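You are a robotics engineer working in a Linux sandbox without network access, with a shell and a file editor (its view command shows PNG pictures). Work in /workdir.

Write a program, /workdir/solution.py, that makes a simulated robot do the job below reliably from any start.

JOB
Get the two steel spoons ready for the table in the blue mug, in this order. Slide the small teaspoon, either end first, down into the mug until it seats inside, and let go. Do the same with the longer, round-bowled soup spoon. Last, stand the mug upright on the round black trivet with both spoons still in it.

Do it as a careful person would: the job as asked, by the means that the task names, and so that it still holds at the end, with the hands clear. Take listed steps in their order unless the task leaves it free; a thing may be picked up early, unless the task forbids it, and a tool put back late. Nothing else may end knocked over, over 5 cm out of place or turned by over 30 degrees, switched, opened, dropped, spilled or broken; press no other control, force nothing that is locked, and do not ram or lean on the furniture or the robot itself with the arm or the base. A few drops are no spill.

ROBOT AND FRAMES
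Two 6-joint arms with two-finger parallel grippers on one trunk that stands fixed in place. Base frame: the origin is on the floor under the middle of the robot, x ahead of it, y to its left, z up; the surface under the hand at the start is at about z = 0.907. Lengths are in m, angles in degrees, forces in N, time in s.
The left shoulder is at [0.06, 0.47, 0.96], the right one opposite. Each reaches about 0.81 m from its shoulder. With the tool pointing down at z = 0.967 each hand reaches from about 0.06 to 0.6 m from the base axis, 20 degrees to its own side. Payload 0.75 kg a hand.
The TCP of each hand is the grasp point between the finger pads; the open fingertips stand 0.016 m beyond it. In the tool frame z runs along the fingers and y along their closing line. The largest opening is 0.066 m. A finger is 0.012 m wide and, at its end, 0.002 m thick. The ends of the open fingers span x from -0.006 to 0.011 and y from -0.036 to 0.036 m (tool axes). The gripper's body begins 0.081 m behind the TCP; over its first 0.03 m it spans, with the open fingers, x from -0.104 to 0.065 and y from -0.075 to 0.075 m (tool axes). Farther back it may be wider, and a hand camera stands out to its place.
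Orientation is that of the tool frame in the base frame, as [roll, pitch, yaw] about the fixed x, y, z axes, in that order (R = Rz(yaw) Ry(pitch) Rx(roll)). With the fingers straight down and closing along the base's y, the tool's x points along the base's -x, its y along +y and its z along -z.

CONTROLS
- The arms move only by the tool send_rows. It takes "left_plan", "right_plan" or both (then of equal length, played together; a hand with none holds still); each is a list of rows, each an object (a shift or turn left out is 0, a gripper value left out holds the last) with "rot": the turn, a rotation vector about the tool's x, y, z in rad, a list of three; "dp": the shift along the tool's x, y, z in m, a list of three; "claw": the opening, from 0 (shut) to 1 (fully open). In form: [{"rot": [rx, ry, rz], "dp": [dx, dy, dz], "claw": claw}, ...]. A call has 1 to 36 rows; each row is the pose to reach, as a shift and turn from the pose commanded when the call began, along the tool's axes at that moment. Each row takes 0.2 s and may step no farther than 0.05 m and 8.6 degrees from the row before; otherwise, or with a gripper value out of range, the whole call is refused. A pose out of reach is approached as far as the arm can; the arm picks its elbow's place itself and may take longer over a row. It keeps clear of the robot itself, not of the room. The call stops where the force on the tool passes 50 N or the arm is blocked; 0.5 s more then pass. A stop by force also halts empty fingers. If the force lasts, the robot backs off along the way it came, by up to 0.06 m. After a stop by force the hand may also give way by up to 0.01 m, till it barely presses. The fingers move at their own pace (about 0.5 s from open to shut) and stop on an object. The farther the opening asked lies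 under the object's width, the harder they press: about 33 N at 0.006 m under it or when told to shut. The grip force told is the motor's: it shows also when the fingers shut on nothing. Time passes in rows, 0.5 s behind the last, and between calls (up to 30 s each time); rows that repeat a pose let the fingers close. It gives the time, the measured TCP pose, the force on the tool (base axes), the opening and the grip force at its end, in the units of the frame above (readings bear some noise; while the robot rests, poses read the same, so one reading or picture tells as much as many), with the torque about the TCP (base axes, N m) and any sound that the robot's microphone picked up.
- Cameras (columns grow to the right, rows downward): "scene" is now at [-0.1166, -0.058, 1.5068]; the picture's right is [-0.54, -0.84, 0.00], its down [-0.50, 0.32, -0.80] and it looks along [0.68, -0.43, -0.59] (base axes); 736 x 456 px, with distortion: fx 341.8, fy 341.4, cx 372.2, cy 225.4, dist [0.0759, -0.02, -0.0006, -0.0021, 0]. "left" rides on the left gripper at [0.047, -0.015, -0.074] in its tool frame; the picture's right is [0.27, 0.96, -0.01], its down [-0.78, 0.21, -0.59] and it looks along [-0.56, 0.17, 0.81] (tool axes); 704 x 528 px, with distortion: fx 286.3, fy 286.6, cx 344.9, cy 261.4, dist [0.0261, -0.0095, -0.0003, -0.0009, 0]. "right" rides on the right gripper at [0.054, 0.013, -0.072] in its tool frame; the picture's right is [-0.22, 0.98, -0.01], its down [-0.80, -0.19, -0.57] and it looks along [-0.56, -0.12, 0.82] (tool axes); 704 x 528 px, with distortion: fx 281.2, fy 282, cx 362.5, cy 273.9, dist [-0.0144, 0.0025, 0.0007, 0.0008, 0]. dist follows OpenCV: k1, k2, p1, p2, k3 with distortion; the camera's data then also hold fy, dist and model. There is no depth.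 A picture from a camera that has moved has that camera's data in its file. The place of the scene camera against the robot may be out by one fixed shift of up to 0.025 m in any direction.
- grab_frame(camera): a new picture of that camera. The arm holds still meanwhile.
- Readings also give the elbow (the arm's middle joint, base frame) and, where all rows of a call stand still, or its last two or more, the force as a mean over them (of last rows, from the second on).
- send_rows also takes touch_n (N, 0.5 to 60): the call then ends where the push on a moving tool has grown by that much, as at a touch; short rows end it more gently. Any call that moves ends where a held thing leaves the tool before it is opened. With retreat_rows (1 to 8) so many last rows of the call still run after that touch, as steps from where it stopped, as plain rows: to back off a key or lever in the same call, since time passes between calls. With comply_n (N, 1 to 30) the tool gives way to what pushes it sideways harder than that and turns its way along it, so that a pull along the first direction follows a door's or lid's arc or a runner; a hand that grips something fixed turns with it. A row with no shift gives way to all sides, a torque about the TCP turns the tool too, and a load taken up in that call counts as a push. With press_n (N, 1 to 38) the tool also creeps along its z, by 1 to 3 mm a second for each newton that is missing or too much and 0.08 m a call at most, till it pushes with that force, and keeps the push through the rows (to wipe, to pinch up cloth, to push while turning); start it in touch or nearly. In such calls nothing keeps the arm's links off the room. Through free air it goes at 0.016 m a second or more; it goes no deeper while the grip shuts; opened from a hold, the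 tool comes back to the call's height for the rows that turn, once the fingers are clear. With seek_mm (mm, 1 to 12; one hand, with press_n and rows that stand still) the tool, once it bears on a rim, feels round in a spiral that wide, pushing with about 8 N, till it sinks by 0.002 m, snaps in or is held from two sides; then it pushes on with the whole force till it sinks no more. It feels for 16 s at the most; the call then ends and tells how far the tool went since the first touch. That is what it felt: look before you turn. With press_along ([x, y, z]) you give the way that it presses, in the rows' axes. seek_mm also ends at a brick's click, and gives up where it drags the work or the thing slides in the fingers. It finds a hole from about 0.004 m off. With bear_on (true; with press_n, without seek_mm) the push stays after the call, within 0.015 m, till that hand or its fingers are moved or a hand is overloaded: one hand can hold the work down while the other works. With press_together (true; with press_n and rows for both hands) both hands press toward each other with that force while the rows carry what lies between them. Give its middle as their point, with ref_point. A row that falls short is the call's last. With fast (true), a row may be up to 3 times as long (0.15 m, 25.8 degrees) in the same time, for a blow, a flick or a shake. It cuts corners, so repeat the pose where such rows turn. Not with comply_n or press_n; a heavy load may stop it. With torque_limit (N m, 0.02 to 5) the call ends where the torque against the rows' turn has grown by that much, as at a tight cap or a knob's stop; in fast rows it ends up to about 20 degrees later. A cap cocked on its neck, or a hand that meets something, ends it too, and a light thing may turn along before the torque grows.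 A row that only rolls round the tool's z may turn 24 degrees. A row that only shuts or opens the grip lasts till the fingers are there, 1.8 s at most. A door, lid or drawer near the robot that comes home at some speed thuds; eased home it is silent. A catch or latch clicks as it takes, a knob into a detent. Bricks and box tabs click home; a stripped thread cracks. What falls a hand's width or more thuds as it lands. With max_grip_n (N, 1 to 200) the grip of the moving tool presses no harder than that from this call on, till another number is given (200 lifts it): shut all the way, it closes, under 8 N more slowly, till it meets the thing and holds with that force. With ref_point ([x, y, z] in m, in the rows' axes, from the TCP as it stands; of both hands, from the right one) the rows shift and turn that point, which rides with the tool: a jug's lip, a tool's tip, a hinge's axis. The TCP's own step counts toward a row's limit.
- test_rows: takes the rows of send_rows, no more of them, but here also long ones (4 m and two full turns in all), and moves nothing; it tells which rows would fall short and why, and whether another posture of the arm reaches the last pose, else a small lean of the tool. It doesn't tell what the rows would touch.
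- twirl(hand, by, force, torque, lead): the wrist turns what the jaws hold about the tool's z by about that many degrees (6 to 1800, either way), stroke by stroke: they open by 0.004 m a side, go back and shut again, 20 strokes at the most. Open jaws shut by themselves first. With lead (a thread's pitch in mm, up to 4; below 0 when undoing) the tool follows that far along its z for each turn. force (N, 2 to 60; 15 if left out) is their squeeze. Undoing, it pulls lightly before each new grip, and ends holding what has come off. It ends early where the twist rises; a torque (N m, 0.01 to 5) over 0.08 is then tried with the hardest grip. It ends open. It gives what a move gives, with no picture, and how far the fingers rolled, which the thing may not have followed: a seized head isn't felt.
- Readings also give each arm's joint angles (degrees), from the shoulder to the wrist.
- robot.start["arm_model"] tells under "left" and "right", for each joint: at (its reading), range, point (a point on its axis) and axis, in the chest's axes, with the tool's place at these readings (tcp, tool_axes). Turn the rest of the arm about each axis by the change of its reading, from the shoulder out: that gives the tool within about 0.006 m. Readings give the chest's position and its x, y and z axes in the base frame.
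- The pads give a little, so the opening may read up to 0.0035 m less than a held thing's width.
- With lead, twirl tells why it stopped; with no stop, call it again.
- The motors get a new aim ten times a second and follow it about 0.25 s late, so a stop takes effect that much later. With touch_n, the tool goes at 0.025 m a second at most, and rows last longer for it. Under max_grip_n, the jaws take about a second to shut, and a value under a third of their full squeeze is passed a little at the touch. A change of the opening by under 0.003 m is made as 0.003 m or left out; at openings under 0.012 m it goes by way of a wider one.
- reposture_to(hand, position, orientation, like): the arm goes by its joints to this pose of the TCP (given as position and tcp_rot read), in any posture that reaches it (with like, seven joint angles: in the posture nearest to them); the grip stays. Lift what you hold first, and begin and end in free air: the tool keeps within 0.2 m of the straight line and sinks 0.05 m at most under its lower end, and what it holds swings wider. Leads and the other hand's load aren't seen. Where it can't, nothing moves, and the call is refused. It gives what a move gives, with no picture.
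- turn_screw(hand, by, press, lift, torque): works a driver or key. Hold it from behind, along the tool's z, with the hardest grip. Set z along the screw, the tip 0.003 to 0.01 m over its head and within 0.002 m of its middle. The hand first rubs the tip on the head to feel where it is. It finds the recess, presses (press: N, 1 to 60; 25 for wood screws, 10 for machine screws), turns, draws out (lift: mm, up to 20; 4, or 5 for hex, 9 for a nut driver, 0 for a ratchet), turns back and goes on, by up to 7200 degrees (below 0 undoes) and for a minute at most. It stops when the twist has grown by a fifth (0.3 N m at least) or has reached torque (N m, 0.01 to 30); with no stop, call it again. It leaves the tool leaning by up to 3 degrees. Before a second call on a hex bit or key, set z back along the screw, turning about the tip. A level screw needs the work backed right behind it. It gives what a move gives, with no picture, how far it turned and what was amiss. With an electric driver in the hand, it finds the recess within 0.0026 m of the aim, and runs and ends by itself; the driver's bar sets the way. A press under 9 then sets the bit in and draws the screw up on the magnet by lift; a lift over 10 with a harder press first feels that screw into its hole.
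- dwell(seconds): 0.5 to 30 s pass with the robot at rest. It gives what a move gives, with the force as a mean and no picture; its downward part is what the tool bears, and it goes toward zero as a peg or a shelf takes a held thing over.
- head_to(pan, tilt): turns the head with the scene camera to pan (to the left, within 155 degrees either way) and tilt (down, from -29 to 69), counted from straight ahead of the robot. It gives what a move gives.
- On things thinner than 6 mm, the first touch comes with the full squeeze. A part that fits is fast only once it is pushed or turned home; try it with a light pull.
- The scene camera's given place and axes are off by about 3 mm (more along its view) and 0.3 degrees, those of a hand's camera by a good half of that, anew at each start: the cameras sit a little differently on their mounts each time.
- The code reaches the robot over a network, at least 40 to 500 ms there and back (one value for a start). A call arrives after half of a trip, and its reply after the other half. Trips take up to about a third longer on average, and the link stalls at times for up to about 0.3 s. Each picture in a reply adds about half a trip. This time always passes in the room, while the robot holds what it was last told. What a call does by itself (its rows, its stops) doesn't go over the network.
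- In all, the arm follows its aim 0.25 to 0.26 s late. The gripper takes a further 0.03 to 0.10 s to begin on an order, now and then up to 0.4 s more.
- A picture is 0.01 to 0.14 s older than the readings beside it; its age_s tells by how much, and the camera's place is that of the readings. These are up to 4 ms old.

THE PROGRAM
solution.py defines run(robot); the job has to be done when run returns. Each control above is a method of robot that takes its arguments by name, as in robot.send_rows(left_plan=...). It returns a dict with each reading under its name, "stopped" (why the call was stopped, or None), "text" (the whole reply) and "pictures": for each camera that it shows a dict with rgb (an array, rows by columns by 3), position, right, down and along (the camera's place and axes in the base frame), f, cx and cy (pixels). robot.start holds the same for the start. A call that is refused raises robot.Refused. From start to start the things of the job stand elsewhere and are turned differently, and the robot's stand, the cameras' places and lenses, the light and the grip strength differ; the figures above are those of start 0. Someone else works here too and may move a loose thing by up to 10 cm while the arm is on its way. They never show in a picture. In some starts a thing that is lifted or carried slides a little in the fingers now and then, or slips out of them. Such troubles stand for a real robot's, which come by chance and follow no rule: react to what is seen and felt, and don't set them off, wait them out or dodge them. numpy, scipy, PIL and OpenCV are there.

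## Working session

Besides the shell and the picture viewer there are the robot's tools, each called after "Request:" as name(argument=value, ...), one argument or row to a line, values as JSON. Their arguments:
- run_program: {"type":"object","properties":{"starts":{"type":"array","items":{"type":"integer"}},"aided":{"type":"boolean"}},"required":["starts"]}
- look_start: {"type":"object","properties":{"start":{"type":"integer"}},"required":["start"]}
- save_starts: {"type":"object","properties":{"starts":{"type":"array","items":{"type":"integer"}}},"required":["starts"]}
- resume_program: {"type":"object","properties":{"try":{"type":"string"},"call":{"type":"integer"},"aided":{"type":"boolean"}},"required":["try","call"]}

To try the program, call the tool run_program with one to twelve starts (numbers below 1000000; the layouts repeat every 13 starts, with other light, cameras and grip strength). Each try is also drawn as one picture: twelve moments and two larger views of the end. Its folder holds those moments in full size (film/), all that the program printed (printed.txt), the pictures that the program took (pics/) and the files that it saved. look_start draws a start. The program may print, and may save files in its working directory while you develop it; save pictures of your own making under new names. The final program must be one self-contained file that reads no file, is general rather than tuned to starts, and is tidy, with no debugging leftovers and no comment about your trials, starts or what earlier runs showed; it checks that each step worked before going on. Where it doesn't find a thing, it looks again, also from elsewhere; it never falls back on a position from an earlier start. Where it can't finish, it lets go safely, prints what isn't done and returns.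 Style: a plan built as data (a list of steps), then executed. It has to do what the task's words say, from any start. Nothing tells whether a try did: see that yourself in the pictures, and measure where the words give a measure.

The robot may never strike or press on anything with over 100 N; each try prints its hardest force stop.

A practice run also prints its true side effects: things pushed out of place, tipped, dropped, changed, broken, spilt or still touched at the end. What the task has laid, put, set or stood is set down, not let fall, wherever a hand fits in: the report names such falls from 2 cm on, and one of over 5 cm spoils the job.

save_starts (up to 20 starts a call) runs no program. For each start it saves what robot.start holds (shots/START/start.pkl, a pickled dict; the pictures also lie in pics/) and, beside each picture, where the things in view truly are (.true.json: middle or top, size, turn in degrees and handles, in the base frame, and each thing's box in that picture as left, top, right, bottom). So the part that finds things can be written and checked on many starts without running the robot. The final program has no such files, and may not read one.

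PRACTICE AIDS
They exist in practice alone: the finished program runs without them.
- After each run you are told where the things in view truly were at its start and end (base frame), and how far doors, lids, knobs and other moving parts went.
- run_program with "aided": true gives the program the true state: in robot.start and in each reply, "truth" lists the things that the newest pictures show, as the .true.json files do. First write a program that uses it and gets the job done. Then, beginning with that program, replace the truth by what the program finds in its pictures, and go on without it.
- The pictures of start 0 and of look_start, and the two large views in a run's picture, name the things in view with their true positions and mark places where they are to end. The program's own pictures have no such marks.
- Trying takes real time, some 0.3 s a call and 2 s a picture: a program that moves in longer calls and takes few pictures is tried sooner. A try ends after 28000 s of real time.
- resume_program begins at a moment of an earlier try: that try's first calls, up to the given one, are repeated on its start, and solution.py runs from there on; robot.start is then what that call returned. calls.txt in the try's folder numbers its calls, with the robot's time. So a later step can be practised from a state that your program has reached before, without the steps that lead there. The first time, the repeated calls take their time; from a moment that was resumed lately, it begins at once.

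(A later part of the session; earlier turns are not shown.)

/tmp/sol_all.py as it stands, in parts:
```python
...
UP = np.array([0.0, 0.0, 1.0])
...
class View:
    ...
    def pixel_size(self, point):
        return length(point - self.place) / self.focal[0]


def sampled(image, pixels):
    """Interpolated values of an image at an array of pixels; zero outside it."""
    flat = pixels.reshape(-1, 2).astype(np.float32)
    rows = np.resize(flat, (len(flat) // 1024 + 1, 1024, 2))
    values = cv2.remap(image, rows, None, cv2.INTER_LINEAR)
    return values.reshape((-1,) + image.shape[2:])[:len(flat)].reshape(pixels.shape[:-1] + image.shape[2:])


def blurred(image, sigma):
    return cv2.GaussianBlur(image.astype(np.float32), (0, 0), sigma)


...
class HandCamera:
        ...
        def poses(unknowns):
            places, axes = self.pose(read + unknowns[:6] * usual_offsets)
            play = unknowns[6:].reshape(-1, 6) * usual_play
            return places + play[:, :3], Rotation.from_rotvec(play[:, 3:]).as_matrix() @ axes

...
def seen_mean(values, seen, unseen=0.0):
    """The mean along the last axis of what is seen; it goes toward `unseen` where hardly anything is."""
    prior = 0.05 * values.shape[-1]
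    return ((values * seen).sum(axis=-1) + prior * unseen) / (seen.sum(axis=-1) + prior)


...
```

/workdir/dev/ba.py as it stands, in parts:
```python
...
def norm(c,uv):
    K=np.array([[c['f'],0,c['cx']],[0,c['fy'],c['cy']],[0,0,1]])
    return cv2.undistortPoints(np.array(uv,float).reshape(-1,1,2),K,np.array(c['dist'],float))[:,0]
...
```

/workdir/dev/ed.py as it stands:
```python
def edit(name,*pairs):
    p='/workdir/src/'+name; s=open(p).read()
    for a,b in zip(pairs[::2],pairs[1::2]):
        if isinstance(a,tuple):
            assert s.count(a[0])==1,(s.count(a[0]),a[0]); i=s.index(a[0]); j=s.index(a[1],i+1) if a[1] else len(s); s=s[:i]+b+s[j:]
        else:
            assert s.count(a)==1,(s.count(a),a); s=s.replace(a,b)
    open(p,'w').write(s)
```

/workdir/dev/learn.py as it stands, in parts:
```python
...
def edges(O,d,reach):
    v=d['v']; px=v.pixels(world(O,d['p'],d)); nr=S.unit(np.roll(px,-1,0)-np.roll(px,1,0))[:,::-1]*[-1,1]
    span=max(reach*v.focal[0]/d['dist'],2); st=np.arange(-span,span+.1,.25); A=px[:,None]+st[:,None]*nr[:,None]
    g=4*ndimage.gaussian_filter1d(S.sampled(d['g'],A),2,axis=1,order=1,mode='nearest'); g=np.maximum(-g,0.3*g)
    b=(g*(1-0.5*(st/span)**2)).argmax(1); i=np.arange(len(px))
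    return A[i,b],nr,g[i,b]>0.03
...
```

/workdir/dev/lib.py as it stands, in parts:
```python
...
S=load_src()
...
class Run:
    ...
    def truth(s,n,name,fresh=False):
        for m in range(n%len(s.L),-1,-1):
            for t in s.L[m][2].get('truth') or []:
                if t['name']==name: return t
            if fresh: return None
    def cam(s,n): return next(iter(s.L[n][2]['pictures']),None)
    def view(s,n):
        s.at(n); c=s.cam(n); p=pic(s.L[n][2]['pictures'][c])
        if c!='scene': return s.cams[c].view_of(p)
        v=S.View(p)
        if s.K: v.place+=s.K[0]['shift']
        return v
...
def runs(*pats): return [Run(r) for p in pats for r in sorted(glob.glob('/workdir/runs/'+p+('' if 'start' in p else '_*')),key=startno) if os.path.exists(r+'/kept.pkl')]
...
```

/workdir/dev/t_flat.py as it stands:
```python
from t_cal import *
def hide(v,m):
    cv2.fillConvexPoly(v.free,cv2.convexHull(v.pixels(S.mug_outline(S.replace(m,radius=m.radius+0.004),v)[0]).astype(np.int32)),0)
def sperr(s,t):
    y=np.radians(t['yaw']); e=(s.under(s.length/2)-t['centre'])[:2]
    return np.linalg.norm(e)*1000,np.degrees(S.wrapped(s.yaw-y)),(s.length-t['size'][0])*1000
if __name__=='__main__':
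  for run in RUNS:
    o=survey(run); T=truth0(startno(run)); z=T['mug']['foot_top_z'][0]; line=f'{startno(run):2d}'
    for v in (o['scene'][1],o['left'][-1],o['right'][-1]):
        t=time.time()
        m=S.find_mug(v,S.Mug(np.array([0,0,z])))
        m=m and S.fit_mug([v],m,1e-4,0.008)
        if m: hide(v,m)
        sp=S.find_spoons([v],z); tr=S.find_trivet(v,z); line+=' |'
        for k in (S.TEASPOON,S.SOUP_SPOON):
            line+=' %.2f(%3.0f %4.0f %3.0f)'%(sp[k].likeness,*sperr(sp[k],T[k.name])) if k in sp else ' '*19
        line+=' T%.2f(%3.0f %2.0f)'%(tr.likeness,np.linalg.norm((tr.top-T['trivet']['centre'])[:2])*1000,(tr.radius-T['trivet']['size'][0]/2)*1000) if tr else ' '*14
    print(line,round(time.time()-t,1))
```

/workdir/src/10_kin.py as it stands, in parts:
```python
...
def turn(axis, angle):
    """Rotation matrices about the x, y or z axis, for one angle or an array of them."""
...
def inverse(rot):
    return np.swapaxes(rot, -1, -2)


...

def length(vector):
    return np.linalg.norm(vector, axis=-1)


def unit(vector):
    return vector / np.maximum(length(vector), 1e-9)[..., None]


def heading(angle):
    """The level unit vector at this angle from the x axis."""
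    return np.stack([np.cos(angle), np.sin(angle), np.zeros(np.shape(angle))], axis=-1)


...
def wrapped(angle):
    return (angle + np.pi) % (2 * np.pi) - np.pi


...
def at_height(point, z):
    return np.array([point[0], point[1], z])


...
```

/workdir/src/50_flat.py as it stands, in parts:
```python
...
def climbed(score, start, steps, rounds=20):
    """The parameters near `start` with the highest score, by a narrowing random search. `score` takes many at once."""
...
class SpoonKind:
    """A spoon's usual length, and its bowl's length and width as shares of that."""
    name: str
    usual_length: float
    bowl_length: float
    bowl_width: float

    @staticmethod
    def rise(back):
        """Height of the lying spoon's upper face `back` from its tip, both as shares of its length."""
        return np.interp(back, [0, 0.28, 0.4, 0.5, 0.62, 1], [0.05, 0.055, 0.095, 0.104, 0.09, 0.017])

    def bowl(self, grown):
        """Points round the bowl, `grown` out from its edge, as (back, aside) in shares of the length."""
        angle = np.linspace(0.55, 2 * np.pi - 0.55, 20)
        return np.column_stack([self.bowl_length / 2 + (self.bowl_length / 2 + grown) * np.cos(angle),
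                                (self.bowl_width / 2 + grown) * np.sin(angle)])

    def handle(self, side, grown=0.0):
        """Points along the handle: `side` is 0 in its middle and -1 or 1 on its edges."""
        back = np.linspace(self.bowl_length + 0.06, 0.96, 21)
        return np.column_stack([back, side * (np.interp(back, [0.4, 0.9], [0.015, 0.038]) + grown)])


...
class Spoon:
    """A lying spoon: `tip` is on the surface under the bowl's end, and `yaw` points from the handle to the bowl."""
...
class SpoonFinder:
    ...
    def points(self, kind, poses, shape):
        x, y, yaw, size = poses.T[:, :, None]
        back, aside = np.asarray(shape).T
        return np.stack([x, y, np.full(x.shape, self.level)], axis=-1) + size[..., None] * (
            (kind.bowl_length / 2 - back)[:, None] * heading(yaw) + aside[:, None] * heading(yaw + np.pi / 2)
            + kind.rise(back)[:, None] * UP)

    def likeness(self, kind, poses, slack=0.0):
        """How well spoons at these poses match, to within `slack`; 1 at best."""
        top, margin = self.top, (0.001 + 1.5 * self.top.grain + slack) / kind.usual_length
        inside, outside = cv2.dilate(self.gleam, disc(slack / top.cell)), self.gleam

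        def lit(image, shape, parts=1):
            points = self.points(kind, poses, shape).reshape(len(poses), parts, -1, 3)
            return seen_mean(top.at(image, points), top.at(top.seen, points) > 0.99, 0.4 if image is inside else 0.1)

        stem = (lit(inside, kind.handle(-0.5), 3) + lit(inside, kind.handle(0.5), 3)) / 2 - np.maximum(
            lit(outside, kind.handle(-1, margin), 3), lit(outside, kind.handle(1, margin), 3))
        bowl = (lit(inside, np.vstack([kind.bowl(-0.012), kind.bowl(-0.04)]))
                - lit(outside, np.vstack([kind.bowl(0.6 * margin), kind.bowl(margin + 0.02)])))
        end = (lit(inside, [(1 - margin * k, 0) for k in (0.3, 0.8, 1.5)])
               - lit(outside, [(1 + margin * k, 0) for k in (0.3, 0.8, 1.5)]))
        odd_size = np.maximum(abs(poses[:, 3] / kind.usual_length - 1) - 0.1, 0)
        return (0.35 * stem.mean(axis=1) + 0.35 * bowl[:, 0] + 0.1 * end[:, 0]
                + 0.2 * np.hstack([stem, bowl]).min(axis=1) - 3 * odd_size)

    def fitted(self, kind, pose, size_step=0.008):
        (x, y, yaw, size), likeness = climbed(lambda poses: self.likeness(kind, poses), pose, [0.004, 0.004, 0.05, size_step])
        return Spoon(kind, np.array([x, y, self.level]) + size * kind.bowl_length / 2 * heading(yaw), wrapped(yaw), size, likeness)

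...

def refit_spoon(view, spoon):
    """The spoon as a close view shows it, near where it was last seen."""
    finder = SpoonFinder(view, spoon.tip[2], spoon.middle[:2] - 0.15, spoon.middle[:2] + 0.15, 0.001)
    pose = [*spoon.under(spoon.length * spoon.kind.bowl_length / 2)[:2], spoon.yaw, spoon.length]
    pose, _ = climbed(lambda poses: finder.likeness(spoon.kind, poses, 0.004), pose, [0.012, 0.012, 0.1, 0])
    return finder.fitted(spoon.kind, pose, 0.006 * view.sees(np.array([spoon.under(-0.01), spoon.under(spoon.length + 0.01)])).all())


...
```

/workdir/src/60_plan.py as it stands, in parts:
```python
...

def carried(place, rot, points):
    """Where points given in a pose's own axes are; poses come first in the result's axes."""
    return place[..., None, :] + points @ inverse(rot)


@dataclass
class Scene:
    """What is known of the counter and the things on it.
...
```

View /workdir/dev/m.png

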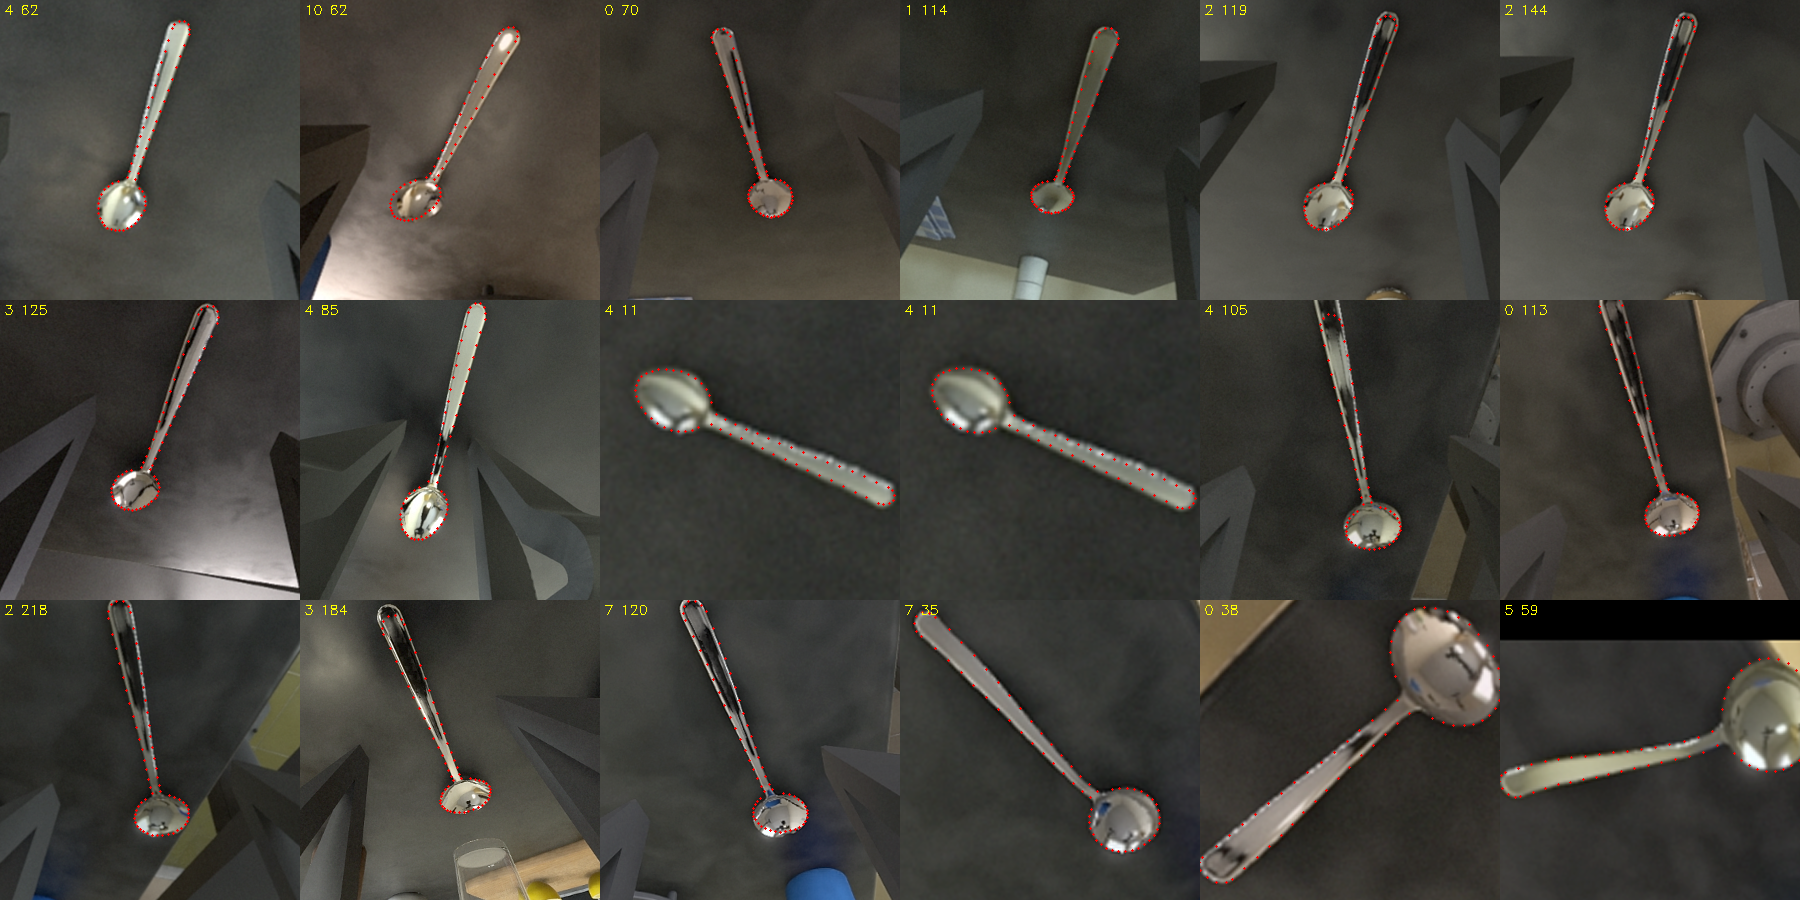

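```bash
cd /workdir/dev && python3 - <<'E'
from ed import edit
edit('50_flat.py',
('    @staticmethod\n    def rise','@dataclass\nclass Spoon:'),'''    def rise(self, back):
        """Height of the lying spoon's edge `back` from its tip, both as shares of its length."""
        along_handle = (back - self.bowl_length) / (1 - self.bowl_length)
        return np.interp(along_handle, [0, 0.12, 0.3, 0.55, 0.8], [0.076, 0.095, 0.076, 0.043, 0.006])

    def bowl(self, grown=0.0):
        """Points round the bowl, `grown` out from its edge, as (back, aside) in shares of the length."""
        angle = np.linspace(0.55, 2 * np.pi - 0.55, 20)
        return np.column_stack([self.bowl_length / 2 + (self.bowl_length / 2 + grown) * np.cos(angle),
                                (self.bowl_width / 2 + grown) * np.sin(angle)])

    def handle(self, side, grown=0.0):
        """Points along the handle: `side` is 0 in its middle and -1 or 1 on its edges."""
        back = np.linspace(self.bowl_length + 0.06, 0.96, 21)
        return np.column_stack([back, side * (np.interp(back, [0.48, 0.87], [0.018, 0.033]) + grown)])

    def outline(self):
        end = [(0.985, -0.024), (0.997, -0.012), (1, 0), (0.997, 0.012), (0.985, 0.024)]
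        return np.vstack([self.bowl(), self.handle(-1), end, self.handle(1)[::-1]])

    def solid(self, shape):
        """Points of a shape from the spot under the tip, with x toward the tip and z up, in shares of the length."""
        back, aside = np.asarray(shape, float).T
        return np.column_stack([-back, aside, self.rise(back)])


TEASPOON = SpoonKind("teaspoon", 0.139, 0.32, 0.205)
SOUP_SPOON = SpoonKind("soup spoon", 0.177, 0.27, 0.257)


''',
('        x, y, yaw, size = poses.T[:, :, None]','    def likeness'),'''        bowls = np.column_stack([poses[:, :2], np.full(len(poses), self.level)])
        return carried(bowls, turn("z", poses[:, 2]), poses[:, 3, None, None] * (kind.solid(shape) + [kind.bowl_length / 2, 0, 0]))

''',
('def refit_spoon','@dataclass\nclass Trivet'),'''def fit_spoon(view, spoon, length_doubt=0.0001):
    """The spoon whose outline best follows the picture's edges, near the given one. Its likeness tells how well."""
    shape = spoon.kind.solid(spoon.kind.outline()) + [0.5, 0, -0.04]
    first = np.r_[spoon.middle, spoon.yaw, 0, spoon.length]
    doubt = np.array([0.012, 0.012, 0.003, 0.15, 0.25, length_doubt])
    light, pixel = np.log(view.grey + 8), view.pixel_size(spoon.middle)

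    def likeness(poses, slopes):
        axes = turn("z", poses[:, 3]) @ turn("x", poses[:, 4])
        pixels = view.pixels(carried(poses[:, :3] + 0.04 * poses[:, 5:] * UP, axes, poses[:, 5, None, None] * shape))
        along = unit(np.gradient(pixels, axis=1))
        slope = sampled(slopes, pixels)
        inward = slope[..., 0] * along[..., 1] - slope[..., 1] * along[..., 0]
        edge = (np.maximum(inward, -0.6 * inward) - abs((slope * along).sum(axis=-1))) / (length(slope) + 0.1)
        edge, seen = edge, sampled(view.free, pixels) > 0.99
        return (0.35 * seen_mean(edge[:, :20], seen[:, :20]) + 0.65 * seen_mean(edge[:, 20:], seen[:, 20:])
                - 0.01 * (((poses - first) / doubt)**2).sum(axis=1))

    pose = first
    for width, reach in ((0.0025, 0.6), (0.001, 0.25), (0.0004, 0.1)):
        sigma = max(width / pixel, 0.8)
        slopes = sigma * np.dstack(np.gradient(blurred(light, sigma))[::-1])
        pose, score = climbed(lambda poses: likeness(poses, slopes), pose, doubt * [reach, reach, 0.5, reach, 0.5, 0.5])
    return Spoon(spoon.kind, at_height(pose, spoon.tip[2]) + pose[5] / 2 * heading(pose[3]), wrapped(pose[3]), pose[5], score)


''',"        edge, seen = edge, sampled","        seen = sampled",
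"def fitted(self, kind, pose, size_step=0.008):","def fitted(self, kind, pose):","0.05, size_step])","0.05, 0.008])")
edit('60_plan.py',('def carried(','@dataclass\nclass Scene'),'')
edit('10_kin.py','def length(vector)','''def carried(place, rot, points):
    """Where points given in a pose's own axes are, for one pose or an array of them."""
    return place[..., None, :] + points @ inverse(rot)


def length(vector)''')
E
cat > t_fit.py <<'E'
from lib import *
import time
rng=np.random.default_rng(1); rows=[]; neg=[]
for R in runs('012'):
    for n,(nm,kw,r,w,rd) in enumerate(R.L):
        if nm=='grab_frame' and 'seen_again' in w and rd[R.cam(n)+'_grip_width']>0.05:
            v=R.view(n); kind=min((S.TEASPOON,S.SOUP_SPOON),key=lambda k:np.linalg.norm(v.place-R.truth(n,k.name)['centre'])); t=R.truth(n,kind.name)
            y=np.radians(t['yaw']); L=t['size'][0]; z=R.K[0]['scene'].level; c=S.at_height(t['centre'],z); out=[]
            for k in range(3):
                y1=y+(k>0)*rng.normal()*0.06; c1=c+(k>0)*np.r_[rng.normal(size=2)*0.007,0]; t0=time.time()
                s=S.fit_spoon(v,S.Spoon(kind,c1+L/2*S.heading(y1),y1,L)); out.append([*((s.middle-c)@S.turn('z',y))[:2]*1000,np.degrees(S.wrapped(s.yaw-y)),s.likeness])
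            out=np.array(out); rows.append(out)
            if np.ptp(out[:,:3],axis=0).max()>3 or out[:,3].min()<0.3: print(R.name[9:],n,kind.name[:3],t['tilt'],out.round(2).tolist())
            neg.append(S.fit_spoon(v,S.Spoon(kind,c+L/2*S.heading(y)+0.045*S.heading(y+1.57),y,L)).likeness)
rows=np.array(rows); print(len(rows),np.median(rows[:,0],axis=0),rows[:,0].std(0),np.sort(neg)[-6:],time.time()-t0)
E
python3 t_fit.py; python3 t_flat.py | sed 's/T0[^)]*)//g'
```

```text
0 70 tea 0 [[0.64, 2.57, 0.71, 0.31], [-2.55, -2.25, 4.9, 0.27], [0.32, 2.5, 0.32, 0.31]]
1 111 tea 0 [[-2.83, 9.5, -0.37, 0.29], [-2.9, 9.51, -0.36, 0.3], [-2.86, 9.53, -0.35, 0.3]]
1 114 tea 0 [[-0.24, 9.36, -0.57, 0.27], [-0.14, 9.38, -0.53, 0.26], [-3.94, 9.26, -0.54, 0.26]]
1 163 sou 0 [[7.7, -8.33, -6.3, 0.18], [6.22, -2.97, -0.45, 0.28], [6.39, -3.11, -0.87, 0.27]]
1 167 sou 0 [[3.52, -1.27, -0.28, 0.26], [-5.04, -2.22, -0.43, 0.23], [-6.21, -0.47, 2.24, 0.24]]
2 117 tea 0 [[-4.35, -2.26, -1.29, 0.35], [-1.83, -7.41, 5.62, 0.27], [-4.74, 2.42, -5.56, 0.29]]
2 119 tea 0 [[-2.39, -2.03, -0.35, 0.34], [2.97, -1.62, 0.05, 0.3], [0.49, -1.77, -0.37, 0.33]]
2 142 tea 0 [[-4.02, 2.74, -6.04, 0.29], [0.71, 2.8, -5.37, 0.24], [-3.95, 2.72, -6.05, 0.28]]
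2 144 tea 0 [[-3.7, -1.57, -1.29, 0.32], [3.9, 2.96, -5.65, 0.25], [-1.64, -2.47, 0.03, 0.32]]
2 168 tea 18 [[-5.21, 2.43, -4.28, 0.27], [-3.39, -1.31, 0.33, 0.32], [-3.23, -1.31, 0.32, 0.33]]
2 170 tea 18 [[-3.01, -0.96, 0.09, 0.35], [-4.84, -7.05, 2.58, 0.25], [0.71, -2.0, -2.37, 0.27]]
2 246 sou 2 [[-0.12, -1.25, -0.63, 0.31], [0.8, -1.44, -0.86, 0.29], [-0.23, -1.21, -0.72, 0.31]]
3 122 tea 0 [[-4.56, 3.85, -0.53, 0.35], [-4.49, 0.63, 2.9, 0.25], [-4.61, 3.86, -0.47, 0.35]]
3 180 sou 0 [[-3.85, -3.1, 0.17, 0.34], [-3.63, -3.04, 0.25, 0.32], [-6.95, -10.69, 2.54, 0.24]]
3 184 sou 0 [[-3.85, -3.37, -0.24, 0.35], [-3.93, -9.1, 4.56, 0.25], [5.02, -3.97, 0.0, 0.26]]
4 71 tea 0 [[-1.03, -1.29, -5.27, 0.27], [0.55, -4.84, 1.33, 0.31], [-4.43, -0.58, -4.14, 0.26]]
4 152 sou 0 [[3.56, 9.47, -4.91, 0.29], [0.97, 3.54, -0.16, 0.36], [1.45, -2.53, 5.32, 0.29]]
4 154 sou 0 [[3.52, 10.12, -4.94, 0.25], [5.62, 9.98, -4.95, 0.25], [1.17, 3.8, -0.03, 0.34]]
5 90 tea 18 [[4.05, 5.38, -1.8, 0.32], [1.06, 2.7, -2.24, 0.35], [-2.58, -6.0, 3.66, 0.33]]
5 125 sou 0 [[1.69, 1.26, -0.14, 0.32], [0.37, 1.36, -0.14, 0.32], [-1.4, 1.58, -0.23, 0.32]]
6 67 tea 0 [[-5.74, 7.92, -0.81, 0.31], [-5.85, 7.96, -0.71, 0.3], [-5.75, 7.92, -0.77, 0.3]]
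6 69 tea 18 [[-3.93, 4.38, 0.99, 0.26], [-5.02, 10.73, -4.43, 0.26], [-3.75, 3.14, 1.42, 0.25]]
6 76 tea 18 [[-4.61, 9.09, -5.64, 0.26], [-4.16, -2.03, 1.46, 0.24], [-8.28, 4.54, -0.15, 0.3]]
6 79 tea 18 [[-5.34, 4.03, 0.82, 0.34], [-7.99, 9.3, -5.46, 0.23], [-8.7, -1.52, 3.11, 0.22]]
6 126 sou 0 [[-6.1, 5.88, -0.25, 0.33], [-2.99, 5.43, -0.28, 0.32], [-6.33, 5.96, -0.15, 0.32]]
7 66 tea 18 [[-0.56, 2.94, -2.51, 0.27], [3.07, 3.37, -1.98, 0.26], [1.99, 4.28, -2.7, 0.26]]
7 79 tea 18 [[-1.98, -0.27, -1.05, 0.26], [-2.47, -0.41, -0.93, 0.25], [1.51, -6.62, 1.43, 0.21]]
8 142 tea 13 [[-1.14, -10.65, 0.44, 0.31], [-1.14, -10.69, 0.48, 0.32], [-1.16, -10.68, 0.44, 0.3]]
8 231 sou 0 [[0.98, 4.23, 0.48, 0.31], [5.7, 3.93, 0.11, 0.32], [7.64, 3.39, 0.47, 0.31]]
11 110 tea 0 [[3.9, 1.63, -0.63, 0.35], [3.93, 1.63, -0.6, 0.34], [4.69, 6.25, -5.39, 0.27]]
11 113 tea 0 [[4.59, -1.65, -4.74, 0.3], [8.51, 7.11, -4.75, 0.24], [4.81, 1.25, -0.25, 0.32]]
11 162 sou 0 [[3.7, 0.96, -0.2, 0.32], [7.61, 0.88, -0.07, 0.32], [7.76, 7.25, -5.23, 0.28]]
11 164 sou 0 [[1.93, 1.3, -0.22, 0.3], [-1.25, 1.46, -0.46, 0.29], [5.12, 1.2, -0.09, 0.31]]
12 66 tea 0 [[2.51, 6.75, 0.1, 0.38], [2.49, 6.79, 0.01, 0.38], [3.74, 2.7, 6.16, 0.31]]
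12 69 tea 0 [[3.28, 6.89, 0.2, 0.35], [3.25, 6.91, 0.15, 0.34], [3.6, 2.81, 5.82, 0.28]]
12 123 tea 18 [[2.68, 2.87, 0.43, 0.3], [2.71, 2.81, 0.28, 0.3], [2.64, 2.82, 0.4, 0.29]]
12 176 tea 60 [[-0.0, 0.0, 0.0, 0.0], [7.8, -5.56, 0.92, 0.0], [-9.55, -5.21, 6.44, 0.0]]
12 179 sou 0 [[0.08, 6.77, 4.25, 0.3], [-24.71, 5.18, 0.91, 0.33], [-6.6, 3.07, -2.48, 0.29]]
12 187 tea 60 [[-0.0, 0.0, 0.0, 0.0], [8.99, -8.6, -2.64, 0.0], [-5.82, -0.6, 4.51, 0.0]]
12 193 sou 0 [[-1.5, 2.94, -2.57, 0.26], [-17.23, 4.66, 0.99, 0.32], [2.99, 4.78, 2.88, 0.27]]
12 215 tea 60 [[-0.0, 0.0, 0.0, 0.0], [-13.85, -2.19, 1.37, 0.0], [2.39, 13.59, 3.02, 0.0]]
12 218 sou 0 [[1.03, 0.93, -3.75, 0.26], [-13.09, 2.6, -3.02, 0.27], [4.23, 1.08, -3.64, 0.27]]
65 [-0.     1.262 -0.247  0.321] [3.154 4.413 1.976 0.075] [0.114 0.122 0.128 0.14  0.187 0.191] 0.13261985778808594
13 | 0.82( 11    1  -1) 0.67( 12   -1  -3)  |                                                     | 0.84( 10    0  -1)                     1.8
 1 | 0.85( 23    1  -2) 0.79( 19    0  -2)  |                                        |                    0.76(  7   -1   1)  1.7
 2 | 0.85( 18    1  -3) 0.75( 23    0   1)  | 0.81(  4    1  -2)                     |                    0.86(  1   -1   1)  1.8
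16 | 0.84( 22   -0  -1) 0.81( 24    1  -2)  | 0.88(  3    0  -4)                     |                    0.84( 10    0  -3)  1.7
 4 | 0.86( 13    0  -1) 0.77( 11   -0   1)  | 0.79(  6    0  -2)                                  |                                        1.8
 5 | 0.80( 13    1  -1) 0.78( 10   -1  -3)  | 0.74(  6    1   0)                     | 0.80( 13    0  -4) 0.69(  1   -2  -5)  1.8
 6 | 0.84( 14   -1   4) 0.82( 17    0  -1)  | 0.82(  4   -0  -1)                     |                    0.84(  4    0   1)  1.8
 7 | 0.89( 12   -0  -1) 0.79(  8   -0  -1)  | 0.87(  3   -0  -1)                     |                    0.84(  2    1   3)  1.8
 8 | 0.82( 16    1   0) 0.81( 16   -1   0)  | 0.80(  3    0   2)                     | 0.58(387 -176  12) 0.85(  7    0  -0)  1.8
 9 | 0.84( 19    1  -1) 0.77( 18   -1  -1)  | 0.70(  6    1 -14) 0.59(  2    2  -6)  | 0.88(  6    0  -1) 0.85(  5   -1   2)  1.9
10 | 0.80( 23   -0   1) 0.70( 25   -0  -1)  | 0.69(  5    0  -3)                     |                    0.87(  2   -1   0)  1.8
11 | 0.83( 13   -0  -2) 0.73( 17   -0   0)  | 0.71(  1   -0  -1)                                  | 0.86(  6    1  -2) 0.79(  2    1  -5)  1.7
12 | 0.71( 24    2   3) 0.74( 21    1  -4)  | 0.79(  7   -0   2)                     |                    0.83(  8    0  -2)  1.8
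```

```bash
cd /workdir; cat build.sh; wc -l src/*.py dev/*.py; cat src/00_head.py src/10_kin.py src/20_arm.py
```

```text
#!/bin/sh
cd /workdir
if [ "$1" = final ]; then cat src/*.py | grep -v '#DEV$' > solution.py; else cat src/*.py dev/rec.py > solution.py; fi
python3 -m py_compile solution.py && wc -l solution.py; rm -rf __pycache__
    21 src/00_head.py
   102 src/10_kin.py
   104 src/20_arm.py
   159 src/30_view.py
   124 src/40_mug.py
    53 src/45_counter.py
   233 src/50_flat.py
   280 src/60_plan.py
   340 src/70_job.py
    20 dev/acc.py
    82 dev/ba.py
    15 dev/chk.py
    24 dev/chk2.py
     8 dev/ed.py
    23 dev/ev.py
    26 dev/exp1.py
    16 dev/exp2.py
    37 dev/exp3.py
    28 dev/exp4.py
    26 dev/exp5.py
    24 dev/exp6.py
    31 dev/exp_base.py
    28 dev/fit2.py
    36 dev/fit3.py
    29 dev/kin.py
    63 dev/learn.py
    67 dev/lib.py
    14 dev/mont.py
    47 dev/rec.py
     9 dev/sk.py
    10 dev/t1.py
    29 dev/t_cal.py
    14 dev/t_cnt.py
    15 dev/t_fit.py
    19 dev/t_flat.py
    11 dev/t_gl.py
    26 dev/t_mug.py
    21 dev/t_plan.py
     9 dev/tr.py
  2223 total
"""Put the teaspoon, then the soup spoon, into the blue mug and stand the mug on the trivet.

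Lengths are in metres and angles in radians; places are in the base frame unless a name says otherwise.
"""
from dataclasses import dataclass, field, replace
from itertools import combinations

import cv2
import numpy as np
from scipy import ndimage
from scipy.optimize import least_squares, minimize
from scipy.spatial.transform import Rotation

DEG = np.pi / 180
UP = np.array([0.0, 0.0, 1.0])


class Trouble(Exception):
    """A step did not work; the message says what was seen or felt."""


# ---------------------------------------------------------------------------------------------- geometry

SIDE = {"left": 1.0, "right": -1.0}
UPPER_ARM, ELBOW_SET = np.hypot(0.06, 0.3), np.arctan2(0.06, 0.3)
FOREARM, HAND, FINGERTIP = 0.3, 0.2, 0.016
FULL_OPENING = 0.066
JOINT_MIN = np.array([-100, -95, 24, -165, 10, -170]) * DEG
JOINT_MAX = np.array([100, 67, 160, 165, 123, 170]) * DEG


def turn(axis, angle):
    """Rotation matrices about the x, y or z axis, for one angle or an array of them."""
    angle = np.asarray(angle, float)
    k = "xyz".index(axis)
    i, j = (k + 1) % 3, (k + 2) % 3
    matrix = np.zeros(angle.shape + (3, 3))
    matrix[..., k, k] = 1
    matrix[..., i, i] = matrix[..., j, j] = np.cos(angle)
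    matrix[..., j, i] = np.sin(angle)
    matrix[..., i, j] = -np.sin(angle)
    return matrix


def inverse(rot):
    return np.swapaxes(rot, -1, -2)


def rotated(rot, vector):
    return (rot @ np.asarray(vector, float)[..., None])[..., 0]


def carried(place, rot, points):
    """Where points given in a pose's own axes are, for one pose or an array of them."""
    return place[..., None, :] + points @ inverse(rot)


def length(vector):
    return np.linalg.norm(vector, axis=-1)


def unit(vector):
    return vector / np.maximum(length(vector), 1e-9)[..., None]


def heading(angle):
    """The level unit vector at this angle from the x axis."""
    return np.stack([np.cos(angle), np.sin(angle), np.zeros(np.shape(angle))], axis=-1)


def bearing(vector):
    return np.arctan2(vector[..., 1], vector[..., 0])


def wrapped(angle):
    return (angle + np.pi) % (2 * np.pi) - np.pi


def angle_between(rot_a, rot_b):
    return np.arccos(np.clip(((rot_a * rot_b).sum(axis=(-1, -2)) - 1) / 2, -1, 1))


def at_height(point, z):
    return np.array([point[0], point[1], z])


def every_mix(*choices):
    """All combinations of the choices, as one flat array for each."""
    return [grid.ravel() for grid in np.meshgrid(*choices, indexing="ij")]


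def tool_axes(azimuth, tilt, roll=0.0):
    """The tool pointing `tilt` away from straight down, toward `azimuth`, rolled about its own z."""
    return turn("z", azimuth) @ turn("y", np.pi - tilt) @ turn("z", roll)


def shoulder(hand):
    return np.array([0.06, 0.47 * SIDE[hand], 0.96])


def elbow(hand, joints):
    return shoulder(hand) + UPPER_ARM * (turn("z", joints[..., 0]) @ turn("y", joints[..., 1] + ELBOW_SET))[..., 2]


def forward(hand, joints):
    """TCP place and tool axes for six joint angles."""
    forearm = turn("z", joints[..., 0]) @ turn("y", joints[..., 1] + joints[..., 2])
    rot = forearm @ turn("z", joints[..., 3]) @ turn("y", joints[..., 4]) @ turn("z", joints[..., 5])
    return elbow(hand, joints) + FOREARM * forearm[..., 2] + HAND * rot[..., 2], rot


def backward(hand, place, rot):
    """Joint angles for a pose, elbow up and wrist bent down. Out of reach, the elbow comes out straight."""
    wrist = place - HAND * rot[..., 2] - shoulder(hand)
    span = np.clip(length(wrist), 0.05, UPPER_ARM + FOREARM - 1e-6)
    lean = np.arctan2(length(wrist[..., :2]), wrist[..., 2])
    upper = lean - np.arccos((UPPER_ARM**2 + span**2 - FOREARM**2) / (2 * UPPER_ARM * span)) - ELBOW_SET
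    lower = lean + np.arccos((FOREARM**2 + span**2 - UPPER_ARM**2) / (2 * FOREARM * span))
    rest = inverse(turn("z", bearing(wrist)) @ turn("y", lower)) @ rot
    return np.stack([bearing(wrist), upper, lower - upper, bearing(rest[..., 2]),
                     np.arccos(np.clip(rest[..., 2, 2], -1, 1)), np.arctan2(rest[..., 2, 1], -rest[..., 2, 0])], axis=-1)


# ---------------------------------------------------------------------------------------------- moving an arm

class Link:
    """The robot together with its newest readings."""

    def __init__(self, robot):
        self.robot = robot
        self.readings = dict(robot.start)

    def call(self, control, **arguments):
        reply = getattr(self.robot, control)(**arguments)
        self.readings.update(reply)
        return reply


class Arm:
    """One arm, moved by true poses: the readings are corrected by the joints' offsets."""

    def __init__(self, link, hand):
        self.link, self.hand = link, hand
        self.offsets = np.zeros(6)
        self.commanded_rot = self.read_pose()[1]
        self.commanded_rise = 0.0

    def read_pose(self):
        readings = self.link.readings
        rot = Rotation.from_euler("xyz", readings[self.hand + "_tcp_rot"], degrees=True).as_matrix()
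        return np.array(readings[self.hand + "_position"], float), rot

    @property
    def joints(self):
        return backward(self.hand, *self.read_pose()) + self.offsets

    @property
    def pose(self):
        return forward(self.hand, self.joints)

    @property
    def opening(self):
        return self.link.readings[self.hand + "_grip_width"]

    @property
    def lead(self):
        """How far the command lies above the hand, but for a constant. It grows with the load."""
        return self.commanded_rise - self.read_pose()[0][2]

    def send(self, rows, **options):
        return self.link.call("send_rows", **{self.hand + "_plan": rows}, **options)["stopped"]

    def follow(self, path, speed=0.15):
        """Follow a dense path of joint angles, easing in and out. The arm's present sag is kept made up for."""
        places, rots = forward(self.hand, path - self.offsets)
        effort = np.maximum(length(np.diff(places, axis=0)) / (0.2 * speed),
                            angle_between(rots[:-1], rots[1:]) / min(7.5 * DEG, speed))
        effort = np.r_[0, np.cumsum(effort + 1e-9)]
        count = int(np.ceil(1.5 * effort[-1]))
        share = np.arange(1, count + 1) / count
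        marks = effort[-1] * share**2 * (3 - 2 * share)
        stations = np.stack([np.interp(marks, effort, joint) for joint in path.T], axis=-1)
        place, sag = places[0], self.commanded_rot @ rots[0].T
        places, rots = forward(self.hand, stations - self.offsets)
        for part in np.array_split(np.arange(count), int(np.ceil(count / 36))):
            axes = self.commanded_rot
            shifts = (places[part] - place) @ axes
            turns = Rotation.from_matrix(axes.T @ sag @ rots[part]).as_rotvec()
            stopped = self.send([{"dp": dp.tolist(), "rot": rv.tolist()} for dp, rv in zip(shifts, turns)])
            self.commanded_rise += places[part[-1], 2] - place[2]
            place, self.commanded_rot = places[part[-1]], sag @ rots[part[-1]]
            if stopped or angle_between(self.commanded_rot, self.read_pose()[1]) > 12 * DEG:
                self.commanded_rot = self.read_pose()[1]
            if stopped:
                raise Trouble(stopped)

    def slide(self, place, rot=None, speed=0.08):
        """Go to a pose along a straight line."""
        here, axes = self.pose
        swing = Rotation.from_matrix(np.eye(3) if rot is None else rot @ axes.T).as_rotvec()
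        share = np.linspace(0, 1, 21)[:, None]
        rots = Rotation.from_rotvec(share * swing).as_matrix() @ axes
        self.follow(backward(self.hand, here + share * (place - here), rots), speed)

    def settle(self, place, rot, within=0.002, speed=0.08, tries=5):
        """Go to a pose and correct what the soft joints leave over."""
        for _ in range(tries):
            here, axes = self.pose
            if length(here - place) < within and angle_between(axes, rot) < within / 0.15:
                return
            self.slide(place, rot, speed)

    def sink(self, farthest, step=0.003):
        """Go down in short steps till something holds the hand up, then ease off. Tells whether anything did."""
        heights = [self.pose[0][2]]
        while heights[0] - heights[-1] < farthest:
            self.slide(self.pose[0] - step * UP)
            heights.append(self.pose[0][2])
            if len(heights) > 3 and heights[-4] - heights[-1] < 0.6 * step:
                self.slide(self.pose[0] + 2 * step * UP)
                return True
        return False

    def set_jaws(self, opening):
        self.send([{"claw": float(min(opening / FULL_OPENING, 1.0))}] * 3)
```

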